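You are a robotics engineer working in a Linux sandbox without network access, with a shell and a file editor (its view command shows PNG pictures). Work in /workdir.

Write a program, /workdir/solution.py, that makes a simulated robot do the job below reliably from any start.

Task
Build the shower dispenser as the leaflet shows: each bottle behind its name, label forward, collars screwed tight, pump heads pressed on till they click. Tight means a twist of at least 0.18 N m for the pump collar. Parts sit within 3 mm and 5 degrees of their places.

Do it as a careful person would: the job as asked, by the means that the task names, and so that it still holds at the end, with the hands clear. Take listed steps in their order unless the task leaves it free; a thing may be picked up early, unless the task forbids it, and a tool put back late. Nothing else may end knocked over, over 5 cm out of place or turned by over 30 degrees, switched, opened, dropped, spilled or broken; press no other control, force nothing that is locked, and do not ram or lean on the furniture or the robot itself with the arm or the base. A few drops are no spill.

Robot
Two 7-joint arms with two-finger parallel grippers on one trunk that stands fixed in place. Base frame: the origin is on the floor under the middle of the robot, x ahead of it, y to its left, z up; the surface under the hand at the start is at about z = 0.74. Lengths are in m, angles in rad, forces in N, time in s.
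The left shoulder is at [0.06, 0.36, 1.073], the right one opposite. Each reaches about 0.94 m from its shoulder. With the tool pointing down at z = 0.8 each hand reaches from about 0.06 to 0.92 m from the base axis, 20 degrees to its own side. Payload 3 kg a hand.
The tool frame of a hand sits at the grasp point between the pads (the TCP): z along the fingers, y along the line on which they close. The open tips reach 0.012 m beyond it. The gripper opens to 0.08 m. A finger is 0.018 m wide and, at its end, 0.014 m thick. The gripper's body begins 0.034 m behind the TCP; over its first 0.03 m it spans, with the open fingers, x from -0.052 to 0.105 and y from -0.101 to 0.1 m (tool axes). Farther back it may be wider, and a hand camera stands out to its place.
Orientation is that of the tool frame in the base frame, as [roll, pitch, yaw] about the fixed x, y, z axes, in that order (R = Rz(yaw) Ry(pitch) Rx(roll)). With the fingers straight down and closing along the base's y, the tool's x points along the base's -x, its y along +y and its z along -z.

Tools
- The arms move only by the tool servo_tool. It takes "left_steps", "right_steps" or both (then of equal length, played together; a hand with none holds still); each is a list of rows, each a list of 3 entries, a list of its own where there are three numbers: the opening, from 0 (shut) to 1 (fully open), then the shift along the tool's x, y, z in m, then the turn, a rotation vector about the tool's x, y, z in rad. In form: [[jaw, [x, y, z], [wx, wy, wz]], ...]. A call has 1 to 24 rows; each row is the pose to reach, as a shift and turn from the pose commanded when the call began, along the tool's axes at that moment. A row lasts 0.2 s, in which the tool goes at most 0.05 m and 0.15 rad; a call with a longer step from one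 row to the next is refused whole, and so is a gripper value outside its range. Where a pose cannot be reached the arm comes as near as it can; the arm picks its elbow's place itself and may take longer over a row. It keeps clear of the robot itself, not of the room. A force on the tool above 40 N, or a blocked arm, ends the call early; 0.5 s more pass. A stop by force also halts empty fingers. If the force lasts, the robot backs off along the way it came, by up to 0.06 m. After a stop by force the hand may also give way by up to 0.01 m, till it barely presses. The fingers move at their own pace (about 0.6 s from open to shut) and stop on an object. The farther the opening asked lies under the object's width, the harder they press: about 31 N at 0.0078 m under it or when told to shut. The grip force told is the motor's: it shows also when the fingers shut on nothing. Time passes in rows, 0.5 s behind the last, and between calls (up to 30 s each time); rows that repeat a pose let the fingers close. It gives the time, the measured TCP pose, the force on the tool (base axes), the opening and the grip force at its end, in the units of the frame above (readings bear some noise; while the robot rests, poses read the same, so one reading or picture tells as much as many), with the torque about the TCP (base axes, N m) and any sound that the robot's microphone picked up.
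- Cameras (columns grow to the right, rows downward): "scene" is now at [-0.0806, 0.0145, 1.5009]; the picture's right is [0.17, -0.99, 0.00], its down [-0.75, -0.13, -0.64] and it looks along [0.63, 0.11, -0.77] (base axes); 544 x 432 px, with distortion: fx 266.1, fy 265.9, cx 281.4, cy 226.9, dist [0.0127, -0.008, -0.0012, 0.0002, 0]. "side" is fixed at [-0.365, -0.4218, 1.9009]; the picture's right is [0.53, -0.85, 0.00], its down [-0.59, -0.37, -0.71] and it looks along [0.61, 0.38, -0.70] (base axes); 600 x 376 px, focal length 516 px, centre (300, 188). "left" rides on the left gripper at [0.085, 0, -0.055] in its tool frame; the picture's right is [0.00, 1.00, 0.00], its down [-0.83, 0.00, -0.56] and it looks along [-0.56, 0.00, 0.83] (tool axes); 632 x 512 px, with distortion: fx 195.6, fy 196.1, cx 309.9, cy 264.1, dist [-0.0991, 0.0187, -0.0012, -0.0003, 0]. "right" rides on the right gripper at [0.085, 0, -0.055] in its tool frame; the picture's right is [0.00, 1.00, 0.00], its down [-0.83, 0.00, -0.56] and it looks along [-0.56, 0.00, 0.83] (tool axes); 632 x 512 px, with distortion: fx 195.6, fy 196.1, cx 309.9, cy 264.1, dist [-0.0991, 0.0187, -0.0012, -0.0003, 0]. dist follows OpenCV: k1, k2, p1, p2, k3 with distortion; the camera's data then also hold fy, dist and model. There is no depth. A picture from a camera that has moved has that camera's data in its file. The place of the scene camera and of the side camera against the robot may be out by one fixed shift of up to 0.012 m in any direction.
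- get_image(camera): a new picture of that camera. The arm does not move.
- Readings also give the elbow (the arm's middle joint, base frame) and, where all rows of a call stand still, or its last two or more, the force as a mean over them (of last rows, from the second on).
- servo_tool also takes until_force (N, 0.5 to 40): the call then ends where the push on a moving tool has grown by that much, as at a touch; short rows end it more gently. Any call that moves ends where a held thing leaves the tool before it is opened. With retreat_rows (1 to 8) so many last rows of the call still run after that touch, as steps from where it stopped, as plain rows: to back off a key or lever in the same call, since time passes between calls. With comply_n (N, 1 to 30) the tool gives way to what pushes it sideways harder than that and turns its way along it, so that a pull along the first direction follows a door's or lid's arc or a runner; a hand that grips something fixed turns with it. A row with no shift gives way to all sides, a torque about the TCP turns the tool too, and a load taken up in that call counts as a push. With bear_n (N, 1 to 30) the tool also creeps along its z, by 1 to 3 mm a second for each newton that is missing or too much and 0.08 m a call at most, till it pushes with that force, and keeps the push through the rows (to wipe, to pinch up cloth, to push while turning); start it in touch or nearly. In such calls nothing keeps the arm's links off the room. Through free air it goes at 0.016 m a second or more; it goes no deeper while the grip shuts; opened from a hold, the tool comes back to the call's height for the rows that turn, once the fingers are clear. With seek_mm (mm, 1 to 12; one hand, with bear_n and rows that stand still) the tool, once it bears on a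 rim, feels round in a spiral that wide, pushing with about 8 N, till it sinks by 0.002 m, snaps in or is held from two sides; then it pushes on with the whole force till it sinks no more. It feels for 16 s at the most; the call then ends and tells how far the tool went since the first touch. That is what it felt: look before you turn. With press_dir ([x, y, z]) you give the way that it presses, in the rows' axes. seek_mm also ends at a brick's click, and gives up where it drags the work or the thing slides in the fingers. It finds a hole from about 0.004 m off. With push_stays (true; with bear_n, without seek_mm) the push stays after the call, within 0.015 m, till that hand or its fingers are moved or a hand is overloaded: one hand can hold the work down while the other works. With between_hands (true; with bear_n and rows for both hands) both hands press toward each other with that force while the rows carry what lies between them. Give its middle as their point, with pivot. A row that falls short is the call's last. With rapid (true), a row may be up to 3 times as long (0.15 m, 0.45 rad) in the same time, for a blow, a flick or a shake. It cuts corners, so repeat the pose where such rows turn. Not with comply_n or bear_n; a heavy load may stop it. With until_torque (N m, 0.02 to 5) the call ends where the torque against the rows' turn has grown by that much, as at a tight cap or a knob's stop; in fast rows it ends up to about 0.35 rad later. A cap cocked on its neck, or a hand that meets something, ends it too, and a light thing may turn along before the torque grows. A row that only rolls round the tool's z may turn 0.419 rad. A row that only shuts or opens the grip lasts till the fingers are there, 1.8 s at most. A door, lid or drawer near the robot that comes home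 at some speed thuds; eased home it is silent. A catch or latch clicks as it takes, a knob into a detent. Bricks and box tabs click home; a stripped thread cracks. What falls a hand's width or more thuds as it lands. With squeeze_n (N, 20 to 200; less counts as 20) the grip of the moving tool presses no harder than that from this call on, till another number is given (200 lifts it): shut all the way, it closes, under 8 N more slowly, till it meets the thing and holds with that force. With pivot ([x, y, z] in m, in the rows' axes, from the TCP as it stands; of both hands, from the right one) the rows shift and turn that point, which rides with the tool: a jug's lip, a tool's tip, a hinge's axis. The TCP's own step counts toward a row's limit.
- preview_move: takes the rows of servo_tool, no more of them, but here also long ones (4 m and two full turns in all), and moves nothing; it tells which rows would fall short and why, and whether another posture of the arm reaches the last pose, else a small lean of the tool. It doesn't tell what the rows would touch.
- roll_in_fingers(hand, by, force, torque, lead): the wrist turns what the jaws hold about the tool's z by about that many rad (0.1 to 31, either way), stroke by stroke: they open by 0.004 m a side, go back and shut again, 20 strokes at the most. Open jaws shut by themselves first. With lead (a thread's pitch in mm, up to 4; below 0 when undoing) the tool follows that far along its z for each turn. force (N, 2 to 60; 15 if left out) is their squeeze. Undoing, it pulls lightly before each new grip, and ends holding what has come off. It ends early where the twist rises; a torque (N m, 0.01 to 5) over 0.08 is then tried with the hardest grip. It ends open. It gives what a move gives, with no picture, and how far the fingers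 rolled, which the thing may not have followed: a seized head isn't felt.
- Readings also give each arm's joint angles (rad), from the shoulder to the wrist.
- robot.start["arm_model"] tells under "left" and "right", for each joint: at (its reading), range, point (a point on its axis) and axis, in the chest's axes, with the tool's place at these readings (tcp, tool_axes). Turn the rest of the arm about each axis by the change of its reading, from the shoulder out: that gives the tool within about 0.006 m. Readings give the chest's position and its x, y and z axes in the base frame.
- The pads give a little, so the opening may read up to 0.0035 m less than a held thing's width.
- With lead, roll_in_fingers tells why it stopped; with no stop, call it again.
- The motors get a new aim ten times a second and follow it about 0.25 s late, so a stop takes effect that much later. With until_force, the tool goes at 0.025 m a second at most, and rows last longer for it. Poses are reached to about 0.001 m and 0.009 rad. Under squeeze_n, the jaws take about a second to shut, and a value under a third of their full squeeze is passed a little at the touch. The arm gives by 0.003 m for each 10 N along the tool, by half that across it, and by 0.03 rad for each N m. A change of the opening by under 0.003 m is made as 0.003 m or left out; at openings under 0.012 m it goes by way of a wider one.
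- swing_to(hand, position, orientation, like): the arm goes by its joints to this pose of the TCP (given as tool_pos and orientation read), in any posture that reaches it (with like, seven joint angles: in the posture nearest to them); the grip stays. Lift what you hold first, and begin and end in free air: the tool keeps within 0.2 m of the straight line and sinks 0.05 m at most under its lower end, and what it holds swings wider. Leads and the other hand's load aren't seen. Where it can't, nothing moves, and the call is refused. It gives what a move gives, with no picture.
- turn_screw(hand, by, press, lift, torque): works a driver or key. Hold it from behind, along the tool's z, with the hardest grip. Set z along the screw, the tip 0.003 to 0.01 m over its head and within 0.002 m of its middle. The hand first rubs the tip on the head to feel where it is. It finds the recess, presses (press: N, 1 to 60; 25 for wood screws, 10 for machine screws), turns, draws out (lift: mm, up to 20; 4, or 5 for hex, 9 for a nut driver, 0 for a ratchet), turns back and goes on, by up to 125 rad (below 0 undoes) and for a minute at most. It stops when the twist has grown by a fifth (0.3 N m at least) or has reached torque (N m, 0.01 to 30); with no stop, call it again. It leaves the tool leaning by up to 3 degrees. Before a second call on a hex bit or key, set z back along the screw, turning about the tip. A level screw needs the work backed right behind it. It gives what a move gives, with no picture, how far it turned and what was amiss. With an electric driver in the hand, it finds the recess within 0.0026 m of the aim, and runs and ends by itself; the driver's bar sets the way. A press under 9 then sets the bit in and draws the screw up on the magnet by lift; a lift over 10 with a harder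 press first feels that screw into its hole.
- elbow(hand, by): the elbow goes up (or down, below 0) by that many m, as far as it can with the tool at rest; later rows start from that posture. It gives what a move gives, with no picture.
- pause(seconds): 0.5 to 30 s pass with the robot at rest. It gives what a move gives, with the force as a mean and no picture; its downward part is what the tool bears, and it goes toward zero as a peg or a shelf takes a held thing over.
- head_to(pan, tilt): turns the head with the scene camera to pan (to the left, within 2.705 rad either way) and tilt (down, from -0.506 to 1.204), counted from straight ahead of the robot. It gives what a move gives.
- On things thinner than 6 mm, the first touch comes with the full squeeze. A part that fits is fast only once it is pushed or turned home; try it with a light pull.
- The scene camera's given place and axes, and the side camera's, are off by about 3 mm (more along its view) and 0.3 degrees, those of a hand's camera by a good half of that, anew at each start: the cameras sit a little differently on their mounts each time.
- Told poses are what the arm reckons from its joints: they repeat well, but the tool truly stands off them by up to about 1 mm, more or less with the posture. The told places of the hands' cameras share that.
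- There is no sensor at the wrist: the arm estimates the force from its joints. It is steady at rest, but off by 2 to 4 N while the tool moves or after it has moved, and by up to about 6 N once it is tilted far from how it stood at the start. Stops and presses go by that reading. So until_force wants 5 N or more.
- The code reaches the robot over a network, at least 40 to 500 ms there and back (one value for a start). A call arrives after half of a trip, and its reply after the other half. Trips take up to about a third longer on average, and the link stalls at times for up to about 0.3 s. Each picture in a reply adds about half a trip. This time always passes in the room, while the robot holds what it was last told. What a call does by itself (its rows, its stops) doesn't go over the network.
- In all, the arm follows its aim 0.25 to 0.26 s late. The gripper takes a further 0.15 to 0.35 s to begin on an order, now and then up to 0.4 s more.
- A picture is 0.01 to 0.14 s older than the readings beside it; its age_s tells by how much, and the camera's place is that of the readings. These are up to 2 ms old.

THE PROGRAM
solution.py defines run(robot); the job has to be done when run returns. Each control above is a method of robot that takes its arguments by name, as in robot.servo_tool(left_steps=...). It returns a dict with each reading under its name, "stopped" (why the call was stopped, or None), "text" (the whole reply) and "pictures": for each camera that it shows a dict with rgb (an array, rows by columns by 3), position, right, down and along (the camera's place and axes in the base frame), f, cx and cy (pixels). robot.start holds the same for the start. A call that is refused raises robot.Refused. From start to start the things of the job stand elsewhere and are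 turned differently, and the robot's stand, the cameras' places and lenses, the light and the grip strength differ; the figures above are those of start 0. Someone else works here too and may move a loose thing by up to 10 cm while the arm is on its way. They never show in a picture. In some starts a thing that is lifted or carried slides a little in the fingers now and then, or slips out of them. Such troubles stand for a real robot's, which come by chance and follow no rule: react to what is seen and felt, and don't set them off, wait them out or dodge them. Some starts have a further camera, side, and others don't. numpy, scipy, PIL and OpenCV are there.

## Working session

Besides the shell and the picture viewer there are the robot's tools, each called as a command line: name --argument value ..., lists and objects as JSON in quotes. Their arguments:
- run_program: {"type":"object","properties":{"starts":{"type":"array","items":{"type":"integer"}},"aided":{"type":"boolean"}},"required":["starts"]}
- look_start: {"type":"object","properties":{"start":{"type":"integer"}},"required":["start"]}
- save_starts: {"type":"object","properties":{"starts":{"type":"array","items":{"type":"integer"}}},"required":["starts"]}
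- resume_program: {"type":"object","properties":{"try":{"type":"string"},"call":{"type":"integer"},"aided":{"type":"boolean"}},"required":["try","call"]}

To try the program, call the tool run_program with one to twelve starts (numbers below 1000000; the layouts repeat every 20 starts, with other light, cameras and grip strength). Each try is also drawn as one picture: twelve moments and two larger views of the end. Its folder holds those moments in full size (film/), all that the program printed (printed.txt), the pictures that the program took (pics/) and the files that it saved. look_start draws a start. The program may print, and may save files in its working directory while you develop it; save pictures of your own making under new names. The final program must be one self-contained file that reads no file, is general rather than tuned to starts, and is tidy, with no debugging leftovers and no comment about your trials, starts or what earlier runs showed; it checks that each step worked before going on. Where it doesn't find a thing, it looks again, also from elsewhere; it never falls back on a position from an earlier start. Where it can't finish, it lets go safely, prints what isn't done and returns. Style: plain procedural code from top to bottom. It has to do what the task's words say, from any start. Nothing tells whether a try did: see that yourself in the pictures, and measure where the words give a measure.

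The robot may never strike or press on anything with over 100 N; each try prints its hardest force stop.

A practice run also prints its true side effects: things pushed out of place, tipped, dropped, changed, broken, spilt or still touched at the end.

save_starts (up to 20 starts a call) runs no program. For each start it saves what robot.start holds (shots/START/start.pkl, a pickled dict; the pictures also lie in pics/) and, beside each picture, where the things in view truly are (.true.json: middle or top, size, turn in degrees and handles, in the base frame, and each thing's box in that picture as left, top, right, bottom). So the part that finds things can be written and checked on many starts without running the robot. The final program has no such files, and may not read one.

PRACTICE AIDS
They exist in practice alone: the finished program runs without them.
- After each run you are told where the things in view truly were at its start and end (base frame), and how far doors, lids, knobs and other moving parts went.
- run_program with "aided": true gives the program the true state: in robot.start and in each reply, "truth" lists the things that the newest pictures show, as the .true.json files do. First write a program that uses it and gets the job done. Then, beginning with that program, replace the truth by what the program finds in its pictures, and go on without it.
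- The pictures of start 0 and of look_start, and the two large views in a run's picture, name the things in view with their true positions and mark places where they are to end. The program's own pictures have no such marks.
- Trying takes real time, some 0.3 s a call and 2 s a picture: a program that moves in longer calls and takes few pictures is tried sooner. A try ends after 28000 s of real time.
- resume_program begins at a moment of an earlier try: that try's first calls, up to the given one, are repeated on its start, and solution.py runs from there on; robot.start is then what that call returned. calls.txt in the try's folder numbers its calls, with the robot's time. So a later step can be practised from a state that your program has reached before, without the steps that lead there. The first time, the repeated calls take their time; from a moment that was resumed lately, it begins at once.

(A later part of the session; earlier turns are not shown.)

```bash
cd /workdir && ls && wc -l src/*.py && cat build.sh && cat src/a_base.py src/b_shapes.py
```

```text
build.sh
pics
runs
shots
solution.py
src
start0
tmp
  150 src/a_base.py
  265 src/aided1.py
  112 src/b_shapes.py
  261 src/c_vision.py
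  171 src/d_parts.py
  135 src/dev.py
  267 src/e_plan.py
  135 src/f_move.py
  438 src/g_steps.py
  127 src/v0.py
 2061 total
#!/bin/bash
cd /workdir
if [ "$1" = dev ]; then cat src/[a-z]_*.py src/dev.py > solution.py; else cat src/[a-z]_*.py > solution.py; fi
python3 -m py_compile solution.py && wc -l solution.py; rm -rf __pycache__
"""Builds the shower dispenser as its leaflet shows.

Order of work: three bottles into the caddy, the locking bar over their necks, three pumps,
three collars screwed tight, three pump heads pressed on.

Everything is found by laying models of the parts on the edges in the hand cameras' pictures.
Poses are 4 x 4 matrices in the base frame. The kit frame lies on the board under the middle of
the caddy, with the name plates toward -x. A part's frame lies in the middle of its foot, with
its label or spout toward -x.
"""
from functools import lru_cache
from itertools import islice, product
from types import SimpleNamespace

import cv2
import numpy as np
from numpy.linalg import inv, norm
from scipy.spatial.transform import Rotation

DEG = np.pi / 180
HANDS = ('left', 'right')
SIDE = {'left': 1, 'right': -1}
DOWN = np.diag([-1.0, 1.0, -1.0, 1.0])

# What the program knows at present: the robot, its last reply, the kit, the parts, the hands.
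world = SimpleNamespace()


class Trouble(Exception):
    """A step did not go as it should."""


# ---------------------------------------------------------------- poses and solids

def shift(x=0.0, y=0.0, z=0.0):
    T = np.eye(4)
    T[:3, 3] = x, y, z
    return T


def spin(x=0.0, y=0.0, z=0.0):
    T = np.eye(4)
    T[:3, :3] = cv2.Rodrigues(np.array([x, y, z], float))[0]
    return T


def twist(d):
    return shift(*d[:3]) @ spin(*d[3:])


def untwist(T):
    return np.r_[T[:3, 3], Rotation.from_matrix(T[:3, :3]).as_rotvec()]


def apply(T, P):
    return P @ T[:3, :3].T + T[:3, 3]


def wrap(angle):
    return (angle + np.pi) % (2 * np.pi) - np.pi


def yaw_of(T):
    return np.arctan2(T[1, 0], T[0, 0])


def lean_of(T):
    return np.arccos(np.clip(T[2, 2], -1, 1))


def grid(*axes):
    return np.stack(np.meshgrid(*axes, indexing='ij'), -1).reshape(-1, len(axes))


def span(reach, step):
    return step * np.arange(-round(reach / step), round(reach / step) + 1)


def box(x, y, z0, z1, at=np.eye(4)):
    """A solid is (is it round, pose of its middle, half sizes)."""
    return False, at @ shift(z=(z0 + z1) / 2), np.array([x, y, z1 - z0]) / 2


def rod(diameter, z0, z1, at=np.eye(4)):
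    return True, at @ shift(z=(z0 + z1) / 2), np.array([diameter, diameter, z1 - z0]) / 2


def placed(solids, T):
    return [(is_round, T @ middle, half) for is_round, middle, half in solids]


def line_points(a, b, step):
    """Rows of point and tangent along a line."""
    a, b = np.array(a, float), np.array(b, float)
    n = max(1, round(norm(b - a) / step))
    points = a + np.outer((np.arange(n) + 0.5) / n, b - a)
    return np.hstack([points, np.tile((b - a) / norm(b - a), (n, 1))])


def carried(T, edges):
    return np.hstack([apply(T, edges[:, :3]), edges[:, 3:] @ T[:3, :3].T])


def rims(solid, step):
    """Points and tangents on the sharp edges of a solid; a flat one has a single rim."""
    is_round, T, (a, b, c) = solid
    levels = (c, -c) if c else (0,)
    if is_round:
        t = np.linspace(0, 2 * np.pi, max(10, int(2 * np.pi * a / step)), endpoint=False)
        lines = [np.c_[a * np.cos(t), a * np.sin(t), 0 * t + z, -np.sin(t), np.cos(t), 0 * t] for z in levels]
    else:
        corners = [(a, b), (-a, b), (-a, -b), (a, -b)]
        lines = [line_points((*corners[i - 1], z), (*corners[i], z), step) for i in range(4) for z in levels]
        lines += [line_points((x, y, -c), (x, y, c), step) for x, y in corners if c]
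    return carried(T, np.vstack(lines))


def flanks(solid, eye, step):
    """Points and tangents on the two lines that bound a rod as seen from eye."""
    _, T, (radius, _, c) = solid
    x, y, _ = (eye - T[:3, 3]) @ T[:3, :3]
    aside = np.arccos(min(1, radius / max(np.hypot(x, y), 1e-9)))
    feet = [(radius * np.cos(t), radius * np.sin(t)) for t in np.arctan2(y, x) + np.array([aside, -aside])]
    return carried(T, np.vstack([line_points((*foot, -c), (*foot, c), step) for foot in feet]))


def hidden(P, eye, solids, grow):
    """Which points have one of the solids between them and the eye."""
    out = np.zeros(len(P), bool)
    for is_round, T, half in solids:
        half = half + grow
        p = (P - T[:3, 3]) @ T[:3, :3]
        d = (eye - T[:3, 3]) @ T[:3, :3] - p + 1e-12
        t0, t1 = (-half - p) / d, (half - p) / d
        enter, leave = np.minimum(t0, t1).max(1), np.maximum(t0, t1).min(1)
        if is_round:
            a, b = (d[:, :2] ** 2).sum(1), (p[:, :2] * d[:, :2]).sum(1)
            root = np.sqrt(np.maximum(b * b - a * ((p[:, :2] ** 2).sum(1) - half[0] ** 2), 0))
            enter, leave = np.maximum(enter, (-b - root) / a), np.minimum(leave, (-b + root) / a)
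        out |= np.maximum(enter, 0) < np.minimum(leave, 1)
    return out


def ring(diameter, z, at=np.eye(4)):
    return rod(diameter, z, z, at)


def model(step, sharp=(), blunt=(), marks=()):
    """A shape made of solids with sharp rims, solids without, and flat marks on them."""
    return dict(step=step, solids=[*sharp, *blunt], edges=np.vstack([rims(s, step) for s in (*sharp, *marks)]))


# ---------------------------------------------------------------- the kit and the hand

SLOTS = (-0.068, 0.0, 0.068)
POSTS = (-0.105, 0.105)
RACK = box(0.036, 0.1696, 0, 0.0798, shift(0.06, -0.24))
FIXTURES = [RACK] + [box(0.05, 0.007, 0, 0.008, shift(-0.14, y)) for y in (-0.034, 0.034)]
LEAFLET = box(0.4, 1.2, 0, 0.3, shift(0.42))
BOARD = model(0.006, [box(0.319, 0.699, -0.012, 0, shift(-0.03))] + FIXTURES,
              marks=[box(0.3126, 0.6926, 0, 0, shift(-0.03))])
CADDY = model(0.006, [box(0.062, 0.236, 0, 0.0297)] + [rod(0.0078, 0.0297, 0.13, shift(0, y)) for y in POSTS],
              marks=[box(0.0395, 0.0476, 0.0297, 0.0297, shift(0, y)) for y in SLOTS])
SPOUT = shift(z=0.0137) @ spin(y=-90 * DEG)
SHAPES = {
    'bottle': model(0.003, [box(0.0374, 0.0454, 0, 0.0948), rod(0.0259, 0.0948, 0.1162)],
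                    marks=[ring(0.0175, 0.1162)]),
    'bar': model(0.004, [box(0.0397, 0.2355, 0, 0.008)],
                 marks=[ring(0.0289, 0.008, shift(0, y)) for y in SLOTS]
                 + [ring(0.0092, 0.008, shift(0, y)) for y in POSTS]),
    'pump': model(0.002, [rod(0.0117, 0.078, 0.0961)],
                  [rod(0.0047, 0, 0.05), rod(0.0152, 0.055, 0.0765), rod(0.0251, 0.0765, 0.078),
                   rod(0.0068, 0.0961, 0.1031)], [ring(0.0251, 0.078), ring(0.0052, 0.1041)]),
    'collar': model(0.002, [], [rod(0.034, 0.0008, 0.0138)],
                    [ring(0.0332, 0.0003), ring(0.0334, 0.0143), ring(0.0129, 0.0143)]),
    'head': model(0.002, [], [rod(0.0203, 0, 0.0168), rod(0.0052, 0.009, 0.0276, SPOUT)],
                  [ring(0.0202, 0), ring(0.0179, 0.0181),
                   ring(0.0052, 0.0103, SPOUT), ring(0.0052, 0.0276, SPOUT)]),
}

# How each kind of part is handled.
#   grips: height of the finger tips over the part's foot, its width there, and the turns of the hand about it
#   alike: turns after which the part looks the same
#   seat: height of its foot in the dispenser, over the board
#   above: how far over its seat it is lined up
#   slack: how far over its seat it may be let go
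ANY = range(0, 360, 5)
KINDS = {
    'bottle': SimpleNamespace(grips=[(0.097, 0.026, ANY)], alike=[0], seat=0.007, above=0.03, slack=0.004),
    'bar': SimpleNamespace(grips=[(tip, 0.04, [90, 270]) for tip in (-0.005, 0.0015)], alike=[0, 180],
                           seat=0.102, above=0.035, slack=0.005),
    'pump': SimpleNamespace(grips=[(0.08, 0.012, ANY)], alike=ANY, seat=0.047, above=0.084, slack=0.005),
    'collar': SimpleNamespace(grips=[(0.002, 0.034, ANY)], alike=ANY, seat=0.12, above=0.036, slack=0.02),
    'head': SimpleNamespace(grips=[(0.002, 0.0204, [0, 180])], alike=[0], seat=0.143, above=0.015, slack=0.007),
}
# A bottle that has fallen over may also be taken by its body.
BODY_GRIPS = [(tip, width, ways) for tip in (0.07, 0.04, 0.012)
              for width, ways in ((0.0454, [0, 180]), (0.0374, [90, 270]))]
SCREWED_SEAT = 0.114
PITCH = 0.003

# Where parts are kept in the kit.
STORES = {'bar': [shift(-0.14, 0, 0.008)], 'pump': [shift(0.06, y, 0.004) for y in (-0.18, -0.24, -0.3)]}


def toppled(kind, turn, lean):
    """A part turned about its axis and tipped over by so many degrees, resting on the ground."""
    points = np.vstack([rims(solid, 0.001)[:, :3] for solid in SHAPES[kind]['solids']])
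    T = spin(y=lean * DEG) @ spin(z=turn * DEG)
    x, y, _ = apply(T, np.array([0, 0, 0.055]))
    return shift(-x, -y, -apply(T, points)[:, 2].min()) @ T


# How parts can rest on the ground, the likeliest first: standing, lying, leaning on something.
RESTS = {
    'bottle': [[np.eye(4)], [toppled('bottle', turn, 90) for turn in (0, 90)],
               [toppled('bottle', turn, lean) for turn in (0, 90) for lean in range(12, 85, 11)]],
    'bar': [[np.eye(4)], [shift(z=0.008)]],
    'pump': [[toppled('pump', 0, lean) for lean in (82.5, 109)],
             [toppled('pump', 0, lean) for lean in range(10, 75, 9)]],
    'collar': [[np.eye(4)]],
    'head': [[np.eye(4)]],
}

# The outline of one black finger pad as the hand's camera sees it, from the pad's gripping face.
PAD = np.vstack([line_points(a, b, 0.0005) for a, b in (
    ((-0.009, 0.002, -0.0054), (-0.009, 0.0065, -0.0054)),
    ((0.009, 0.002, 0.0092), (0.009, 0.007, 0.0092)),
    ((-0.007, 0.008, -0.006), (0.006, 0.008, -0.006)),
    ((0.0089, 0.0094, -0.004), (0.0089, 0.0093, 0.007)))])


def pad_edges(opening):
    edges = carried(shift(y=opening / 2), PAD)
    return np.vstack([edges, edges * [1, -1, 1, 1, -1, 1]])


def hand_solids(opening):
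    """What of the hand can stand in its own camera's way."""
    tips = [box(0.019, 0.015, -0.0065, 0.0095, shift(y=s * (opening / 2 + 0.007))) for s in (1, -1)]
    roots = [box(0.022, 0.024, -0.04, -0.003, shift(y=s * (opening / 2 + 0.019))) for s in (1, -1)]
    return tips + roots + [box(0.05, 0.22, -0.1, -0.029)]


def shell(x0, x1, y0, y1, z0, z1, step):
    """Points on the sides and the leading face of a block in the tool frame."""
    P = grid(*[np.linspace(a, b, int((b - a) / step) + 2) for a, b in ((x0, x1), (y0, y1), (z0, z1))])
    return P[np.isin(P[:, 0], (x0, x1)) | np.isin(P[:, 1], (y0, y1)) | (P[:, 2] == z1)]


PALM = np.vstack([shell(-0.024, 0.024, -0.104, 0.104, -0.1, -0.034, 0.01),
                  shell(-0.033, 0.033, -0.035, 0.035, -0.115, -0.08, 0.012),
                  shell(-0.045, 0.045, -0.045, 0.045, -0.2, -0.115, 0.02),
                  shell(-0.053, -0.03, -0.017, 0.017, -0.086, -0.044, 0.012),
                  shell(0.06, 0.113, -0.015, 0.015, -0.087, -0.05, 0.01)])
FINGER = np.vstack([grid(np.linspace(-0.009, 0.009, 5), np.linspace(0, 0.014 + 0.26 * (0.012 - z), 4), [z])
                    for z in np.linspace(0.012, -0.034, 10)])


def hand_points(opening):
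    finger = FINGER + [0, opening / 2, 0]
    return np.vstack([PALM, finger, finger * [1, -1, 1]])
```

```bash
cd /workdir && cat src/c_vision.py src/d_parts.py
```

```text
# ---------------------------------------------------------------- edges in pictures

COARSE = ((8, (4, 3, 2)), (5, (2, 1.5, 1)), (3, (1, 0.7, 0.6)), (2, (0.6, 0.6)))
FINE = COARSE[1:]


def camera_pose(picture):
    T = shift(*picture['position'])
    axes = np.array([picture['right'], picture['down'], picture['along']]).T
    T[:3, :3] = Rotation.from_matrix(axes).as_matrix()
    return T


def make_view(picture, hand, tool, opening):
    """A picture with its camera, and a field of its edges' directions as doubled angles."""
    smooth = cv2.GaussianBlur(np.asarray(picture['rgb'], np.float32), (0, 0), 0.7)
    gx, gy = (cv2.Sobel(smooth, -1, dx, 1 - dx, scale=1 / 8) for dx in (1, 0))
    xx, yy, xy = (gx * gx).sum(2), (gy * gy).sum(2), (gx * gy).sum(2)
    field = np.dstack([yy - xx, -2 * xy]) / (xx + yy + faint(smooth.mean(2)) ** 2)[..., None]
    view = dict(hand=hand, tool=tool, opening=opening, smooth=smooth, dist=[float(k) for k in picture['dist']],
                focal=np.float32([picture['f'], picture['fy']]), centre=np.float32([picture['cx'], picture['cy']]))
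    for solid in hand_solids(opening):
        corners = pixels(view, apply(inv(world.mount[hand]), rims(solid, 0.005)[:, :3]))
        cv2.fillConvexPoly(field, cv2.convexHull(np.clip(corners, -2000, 2000).astype(np.int32)), (0, 0))
    view['field'] = cv2.GaussianBlur(field, (0, 0), 1.0)
    return view


def faint(brightness):
    """The slope at which an edge counts half."""
    return 0.05 * brightness + 1.2


def camera_of(view):
    return view['tool'] @ world.mount[view['hand']]


def pixels(view, C):
    """Pixel positions of points given in the camera's axes."""
    k1, k2, p1, p2, k3 = view['dist']
    z = np.maximum(C[..., 2], 1e-3)
    x, y = np.clip(C[..., 0] / z, -4, 4), np.clip(C[..., 1] / z, -4, 4)
    r = x * x + y * y
    g = 1 + r * (k1 + r * (k2 + r * k3))
    return np.stack([x * g + 2 * p1 * x * y + p2 * (r + 2 * x * x),
                     y * g + 2 * p2 * x * y + p1 * (r + 2 * y * y)], -1) * view['focal'] + view['centre']


def sample(image, uv):
    return cv2.remap(image, uv.astype(np.float32), None, cv2.INTER_LINEAR)


def colours(view, P):
    return sample(view['smooth'], pixels(view, apply(inv(camera_of(view)), P))[None])[0]


def in_sight(P, view, blockers):
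    """Which points the picture shows, past the hand itself and the given solids."""
    camera = camera_of(view)
    C = apply(inv(camera), P)
    uv = pixels(view, C)
    inside = (C[:, 2] > 0.02) & (uv > 8).all(1) & (uv < np.array(view['smooth'].shape[1::-1]) - 9).all(1)
    fingers = placed(hand_solids(view['opening']), view['tool'])
    return inside & ~hidden(P, camera[:3, 3], blockers + fingers, 0.0004)


def outline(shape, pose, eye):
    """The edges that a shape turns toward the eye."""
    eye = apply(inv(pose), eye)
    edges = np.vstack([shape['edges']] + [flanks(s, eye, shape['step']) for s in shape['solids'] if s[0]])
    return carried(pose, edges[~hidden(edges[:, :3], eye, shape['solids'], -0.0002)])


def shown_edges(shape, pose, view, blockers):
    edges = outline(shape, pose, camera_of(view)[:3, 3])
    return edges[in_sight(edges[:, :3], view, blockers)]


def matches(view, edges, reach):
    """For each model point: how a shift of it moves it across its edge (px per m), and the
    offsets (px) and strengths of the picture's edges on that cross line."""
    camera = camera_of(view)
    C = apply(inv(camera), edges[:, :3])
    uv = pixels(view, C)
    J = np.stack([pixels(view, C + 1e-5 * axis) - uv for axis in camera[:3, :3]], -1) / 1e-5
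    along = np.einsum('nij,nj->ni', J, edges[:, 3:])
    along /= norm(along, axis=1, keepdims=True) + 1e-9
    across = along[:, ::-1] * [1, -1]
    s = np.arange(-reach - 1.0, reach + 1.1, 0.5)
    line = uv[:, None] + across[:, None] * s[:, None]
    profile = sum(sample(view['smooth'], line + k * along[:, None]) for k in (-1, 0, 1)) / 3
    slope = norm(profile[:, 2:] - profile[:, :-2], axis=2)
    a, b, c = slope[:, :-2], slope[:, 1:-1], slope[:, 2:]
    peak = (b > a) & (b >= c)
    offset = peak * (s[2:-2] + 0.25 * (a - c) / np.minimum(a - 2 * b + c, -1e-6))
    strength = peak * b ** 2 / (b ** 2 + faint(profile[:, 2:-2].mean(2)) ** 2)
    return np.einsum('ni,nij->nj', across, J), offset, strength


def levers(frame, edges, rate):
    """How the points' offsets change with a small shift and turn in the axes of frame."""
    rate = rate @ frame[:3, :3]
    return np.hstack([rate, np.cross(apply(inv(frame), edges[:, :3]), rate)])


def settle(rows, sigma, gone, spreads):
    """The robust least squares step that lays model points on picture edges, held back by a
    prior of width sigma, and how well each point then lies on an edge."""
    J, offset, strength = (np.vstack(part) for part in zip(*rows))
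    stiffness = 1 / np.square(sigma)
    step = np.zeros(len(sigma))
    for spread in spreads:
        weight = strength * np.exp(-0.5 * ((offset - (J @ step)[:, None]) / spread) ** 2)
        total = weight.sum(1)
        A = J * (total / (total + 0.15))[:, None]
        target = (weight * offset).sum(1) / (total + 1e-9)
        step = np.linalg.solve(A.T @ J + np.diag(stiffness), A.T @ target - stiffness * gone)
    return step, weight.max(1)


def fit(shape, pose, views, blockers, frame, sigma, schedule=FINE):
    """Moves pose, within sigma in the axes of frame, till the shape lies on the pictures' edges.
    Gives the pose, the share of the shown edges that the pictures bear out, and how much of the
    shape they show, 1 being about one whole view."""
    gone = np.zeros(6)
    for reach, spreads in schedule:
        rows = []
        for view in views:
            edges = shown_edges(shape, pose, view, blockers)
            if len(edges):
                rate, offset, strength = matches(view, edges, reach)
                rows.append((levers(frame, edges, rate), offset, strength))
        if not rows:
            return pose, 0.0, 0.0
        step, support = settle(rows, sigma, gone, spreads)
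        pose = frame @ twist(step) @ inv(frame) @ pose
        frame = frame @ twist(step)
        gone += step
    return pose, support.mean(), len(support) / len(outline(shape, pose, camera_of(view)[:3, 3]))


def sweep(shape, pose, shifts, view):
    """How well the shape's edges lie along the picture's at each shift from pose."""
    camera = camera_of(view)
    edges = outline(shape, pose, camera[:3, 3])
    edges = carried(inv(camera), edges[::1 + len(edges) // 90])
    along = pixels(view, edges[:, :3] + 1e-4 * edges[:, 3:]) - pixels(view, edges[:, :3])
    angle = 2 * np.arctan2(along[:, 1], along[:, 0])
    C = np.float32(edges[:, None, :3]) + np.float32(shifts @ camera[:3, :3])
    field = sample(view['field'], pixels(view, C))
    return (np.cos(angle) @ field[..., 0] + np.sin(angle) @ field[..., 1]) / len(edges)


def search(shape, turns, spots, views, count, apart, cell=0.07):
    """The best poses among all turns at all spots, no two nearer than apart."""
    cells = np.unique((spots - spots.min(0)) // cell, axis=0, return_inverse=True)[1].ravel()
    scores = np.zeros((len(turns), len(spots)))
    for index in range(cells.max() + 1):
        members = cells == index
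        middle = spots[members].mean(0)
        for i, turn in enumerate(turns):
            scores[i, members] = sum(sweep(shape, shift(*middle) @ turn, spots[members] - middle, view)
                                     for view in views)
    best, poses = scores.max(0), []
    while len(poses) < count and best.max() > 0:
        j = best.argmax()
        poses.append(shift(*spots[j]) @ turns[scores[:, j].argmax()])
        best[norm(spots - spots[j], axis=1) <= apart] = 0
    return poses


# ---------------------------------------------------------------- the kit and the cameras

def of_kind(kind):
    return [t for t in world.things if t.kind == kind]


def solids_of(things):
    return [s for t in things if t.pose is not None for s in placed(SHAPES[t.kind]['solids'], t.pose)]


def blockers_for(thing):
    return (placed(FIXTURES, world.kit) + placed(CADDY['solids'], world.caddy)
            + solids_of(t for t in world.things if t is not thing))


def kit_model(caddy=np.eye(4)):
    """The board with the caddy at the given pose on it."""
    return dict(BOARD, solids=BOARD['solids'] + placed(CADDY['solids'], caddy),
                edges=np.vstack([BOARD['edges'], carried(caddy, CADDY['edges'])]))


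def find_kit(views):
    """The kit's pose on the table, or None."""
    turns = [spin(z=yaw) for yaw in span(30 * DEG, 3 * DEG)]
    spots = grid(np.arange(0.4, 0.92, 0.008), span(0.36, 0.008), [0.752])
    fits = [fit(kit_model(), pose, views, [], pose, [0.02, 0.02, 0.005, 1e-5, 1e-5, 0.05], COARSE)
            for pose in search(kit_model(), turns, spots, views, 4, 0.012, 0.2)]
    pose, support, _ = max(fits, key=lambda f: f[1], default=(None, 0, 0))
    return pose if support > 0.3 else None


def calibrate(hand, views, kit_sigma):
    """Finds how the camera really sits on the hand, from its own pads and from the kit.
    Gives the kit's pose as this arm reckons it."""
    sigma = np.r_[0.002, 0.002, 0.004, 0.004, 0.004, 0.004, [kit_sigma] * 3, 1e-5, 1e-5, 5 * kit_sigma]
    kit, gone = world.kit, np.zeros(12)
    for reach, spreads in ((10, (6, 5, 4)),) + COARSE + COARSE[-1:]:
        rows = []
        for view in views:
            kit_edges = shown_edges(kit_model(), kit, view, [])
            pads = carried(view['tool'], pad_edges(view['opening']))
            for edges, on_kit in ((kit_edges, 1), (pads, 0)):
                rate, offset, strength = matches(view, edges, reach)
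                J = np.hstack([-levers(camera_of(view), edges, rate), on_kit * levers(kit, edges, rate)])
                rows.append((J, offset, strength))
        step, support = settle(rows, sigma, gone, spreads)
        world.mount[hand] = world.mount[hand] @ twist(step[:6])
        kit = kit @ twist(step[6:])
        gone += step
    if support.mean() < 0.35:
        raise Trouble('the kit does not look as it should')
    return kit


def align(view):
    """Takes the arm's small error of place out of a view, by the kit that it shows."""
    kit, _, _ = fit(kit_model(inv(world.kit) @ world.caddy), world.kit, [view], solids_of(world.things),
                    view['tool'], [0.0005] * 3 + [0.0015] * 3, COARSE[2:])
    correction = world.kit @ inv(kit)
    view['tool'] = correction @ view['tool']
    return correction


def follow_caddy(view):
    """Measures the caddy, which stands loose on the board, and moves along what sits in it.
    Gives that move, or None if the picture shows its place without it."""
    inside = [t for t in world.things if t.slot is not None]
    shape = dict(CADDY, solids=CADDY['solids'] + placed(solids_of(inside), inv(world.caddy)))
    blockers = placed(FIXTURES, world.kit) + solids_of(t for t in world.things if t.slot is None)

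    def in_view(at):
        return len(shown_edges(shape, at, view, blockers)) >= 60

    if not in_view(world.caddy):
        return np.eye(4)
    pose, support, _ = fit(shape, world.caddy, [view], blockers, world.caddy, [0.0004] * 2 + [1e-5] * 3 + [0.005])
    if support < 0.35:
        turns = [spin(z=yaw_of(world.caddy) + yaw) for yaw in span(45 * DEG, 3 * DEG)]
        spots = apply(world.caddy, grid(span(0.12, 0.003), span(0.12, 0.003), [0]))
        fits = [fit(shape, guess, [view], blockers, guess, [0.004] * 2 + [1e-5] * 3 + [0.05], COARSE)
                for guess in [pose] + search(shape, turns, spots, [view], 5, 0.01)]
        pose, support, _ = max(fits, key=lambda f: f[1] * in_view(f[0]))
        if support < 0.45 or not in_view(pose):
            return None
    change, world.caddy = pose @ inv(world.caddy), pose
    for thing in inside:
        thing.pose = change @ thing.pose
    return change


# ---------------------------------------------------------------- the parts in pictures

SURE = 0.42


def redness(P, views, blockers):
    """How much redder than green the pictures are at these points."""
    seen = np.log(np.vstack([colours(view, P)[in_sight(P, view, blockers)] for view in views] + [np.ones((1, 3))]) + 1)
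    return np.median(seen[:, 0] - seen[:, 1])


def bottle_hue(pose, views, blockers):
    """The redness of a bottle beside its label, against that of the grey board."""
    bare = np.vstack([grid(span(0.012, 0.012), [-0.0235, 0.0235], np.arange(0.015, 0.09, 0.015)),
                      grid([-0.0195, 0.0195], span(0.016, 0.008), [0.008, 0.088]),
                      grid([-0.014, 0.014], [-0.018, 0.018], [0.0956])])
    board = apply(world.kit, grid(np.arange(-0.17, 0.12, 0.02), span(0.32, 0.02), [0]))
    blockers = blockers + placed(SHAPES['bottle']['solids'], pose)
    return redness(apply(pose, bare), views, blockers) - redness(board, views, blockers)


def read_label(bottle, view):
    """Weighs which broad face bears the print, and turns the bottle's frame to have it at -x."""
    eye = apply(inv(bottle.pose), camera_of(view)[:3, 3]) - [0, 0, 0.058]
    side = np.sign(eye[0])
    facing = (abs(eye[0]) - 0.019) / norm(eye)
    face = apply(bottle.pose, grid([side * 0.019], span(0.014, 0.002), np.arange(0.022, 0.089, 0.002)))
    seen = in_sight(face, view, blockers_for(bottle)).reshape(15, -1)
    count = seen.sum(0)
    shade = np.log(colours(view, face) + 10).reshape(15, -1, 3)
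    profile = (shade * seen[..., None]).sum(0) / np.maximum(count, 1)[:, None]
    usable = np.minimum(np.minimum(count[4:], count[2:-2]), count[:-4]) >= 8
    if facing < 0.25 or usable.sum() < 15:
        return
    print_marks = norm(profile[4:] - 2 * profile[2:-2] + profile[:-4], axis=1)[usable].mean()
    bottle.label_weight -= side * facing * np.clip(np.log(print_marks / 0.045), -1, 1)
    if bottle.label_weight < 0:
        bottle.pose = bottle.pose @ spin(z=np.pi)
        bottle.label_weight *= -1


def fit_resting(thing, pose, views, schedule=FINE, height=0.0001):
    """Fits a part that stands or lies still near pose."""
    shape = SHAPES[thing.kind]
    lean = 0.03 if lean_of(pose) > 10 * DEG or thing.kind == 'bar' else 0.004
    if lean > 0.01:
        height = max(height, 0.001)
    middle = apply(pose, shape['edges'][:, :3].mean(0))
    return fit(shape, pose, views, blockers_for(thing), shift(*middle),
               [0.004, 0.004, height, lean, lean, 0.2], schedule)


def fit_any_turn(thing, pose, views):
    """Fits a resting part near pose; a pump head's thin spout is sought all round it."""
    fits = [fit_resting(thing, pose, views, COARSE)]
    if thing.kind == 'head':
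        spot = fits[0][0][:3, 3]
        turns = [spin(z=yaw) for yaw in span(180 * DEG, 5 * DEG)]
        fits += [fit_resting(thing, guess, views) for guess in search(SHAPES['head'], turns, spot[None], views, 1, 0)]
    return max(fits, key=lambda f: f[1])


def overlaps(thing, pose):
    """Whether the part at pose would take up the room of another."""
    core = np.vstack([apply(middle, grid(*[span(0.6, 0.3)] * 3) * half)
                      for _, middle, half in placed(SHAPES[thing.kind]['solids'], pose)])
    return any((np.abs(apply(inv(middle), core)) < 0.7 * half).all(1).any()
               for _, middle, half in solids_of(t for t in world.things if t is not thing))


def recognise(thing, guesses, views):
    """Gives the part the guessed pose that the pictures bear out best, if any."""
    best = (SURE, None)
    for guess in guesses:
        pose, support, shown = fit_resting(thing, guess, views, COARSE)
        if support <= best[0] or shown < 0.55 or overlaps(thing, pose):
            continue
        if thing.hue is not None:
            hue = bottle_hue(pose, views, blockers_for(thing))
            if any(t.pose is None and abs(t.hue - hue) < abs(thing.hue - hue) for t in of_kind('bottle')):
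                continue
        best = (support, pose)
    if best[1] is not None:
        thing.pose = fit_any_turn(thing, best[1], views)[0]
    return thing.pose is not None


def ground(P, margin=0.0):
    """The height of the board, or of the table beside it, under points."""
    _, middle, half = BOARD['solids'][0]
    on_board = (np.abs(apply(inv(world.kit @ middle), P))[:, :2] < half[:2] + margin).all(1)
    return world.kit[2, 3] - 2 * half[2] * ~on_board


def ground_spots(centre, reach):
    """A fine grid of the free places on the board and the table round a point."""
    spots = apply(world.kit, grid(np.arange(-0.28, 0.22, 0.004), span(0.48, 0.004), [0]))
    spots[:, 2] = ground(spots)
    for _, middle, half in placed([RACK], world.kit) + placed(CADDY['solids'], world.caddy):
        spots = spots[(np.abs(apply(inv(middle), spots))[:, :2] > half[:2]).any(1)]
    return spots[norm(spots[:, :2] - centre[:2], axis=1) < reach]


def guesses_on_ground(kind, rests, views, centre, reach):
    """The likeliest poses of a part in one of the given rests, turned any way."""
    upright = len(rests) == 1 and lean_of(rests[0]) == 0
    step = {'bar': 4, 'collar': 360}.get(kind, 15 if upright else 8)
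    yaws = np.arange(0, 180 if upright and kind in ('bar', 'bottle') else 360, step) * DEG
    spots = ground_spots(centre, reach)
    if not len(spots):
        return []
    return [pose for rest in rests
            for pose in search(SHAPES[kind], [spin(z=yaw) @ rest for yaw in yaws], spots, views, 8, 0.012)]


def locate(things, views, centre, reach):
    """Looks for parts of one kind where they are kept, then on the ground within reach of centre."""
    kind = things[0].kind
    for rests in [None] + RESTS[kind]:
        missing = [t for t in things if t.pose is None]
        if not missing:
            break
        if rests is None:
            guesses = [world.kit @ store for store in STORES.get(kind, [])]
        else:
            guesses = guesses_on_ground(kind, rests, views, centre, reach)
        for thing in missing:
            if recognise(thing, guesses, views) and kind == 'bottle':
                thing.label_weight = 0
                for view in views:
                    read_label(thing, view)


def fit_seated(thing, seat, views):
    """The pose and support of a part that should rest on its seat, or has stuck on its way there."""
    spots = seat[:3, 3] + grid(span(0.002, 0.001), span(0.002, 0.001), np.arange(-0.007, 0.025, 0.001))
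    guesses = search(SHAPES[thing.kind], [shift(*-seat[:3, 3]) @ seat], spots, views, 3, 0.002)
    height = {'bottle': 0.0005, 'pump': 0.0005}.get(thing.kind, 0.001)
    fits = [fit_resting(thing, guess, views, height=height) for guess in [seat] + guesses]
    return max(fits, key=lambda f: f[1] + 0.04 * (f is fits[0]))[:2]


def grip_frame(tool, pose):
    """A frame on the part's axis between the pads: y along their closing line, z along the axis."""
    y, axis = tool[:3, 1], pose[:3, 2]
    x = np.cross(y, axis) / norm(np.cross(y, axis))
    frame = shift(*(pose[:3, 3] + axis * ((tool[:3, 3] - pose[:3, 3]) @ axis)))
    frame[:3, :3] = np.array([x, y, np.cross(x, y)]).T
    return frame


def fit_held(thing, view):
    """The pose of the part in the fingers: as it was gripped, unless a slid one fits clearly better."""
    shape, blockers = SHAPES[thing.kind], blockers_for(thing)
    frame = grip_frame(view['tool'], thing.pose)
    swivels = thing.kind in ('bottle', 'head')
    gripped = fit(shape, thing.pose, [view], blockers, frame,
                  [0.0004, 0.0002, 0.0002, 0.006, 0.006, 0.05 if swivels else 0.003])
    about_grip = [shift(*-frame[:3, 3]) @ frame @ spin(y=pitch) @ spin(z=yaw) @ inv(frame) @ thing.pose
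                  for pitch in span(21 * DEG, 3 * DEG) for yaw in span(30 * DEG * swivels, 6 * DEG)]
    spots = apply(frame, grid(span(0.007, 0.001), [0], np.arange(-0.011, 0.004, 0.001)))
    slid = max((fit(shape, guess, [view], blockers, grip_frame(view['tool'], guess),
                    [0.002, 0.0003, 0.002, 0.008, 0.06, 0.1 if swivels else 0.003])
                for guess in [thing.pose] + search(shape, about_grip, spots, [view], 3, 0.002)),
               key=lambda f: f[1])
    pose, support, _ = slid if slid[1] > gripped[1] + 0.06 else gripped
    if support < 0.33:
        raise Trouble(f'the {thing.kind} is not seen in the fingers')
    return pose
```

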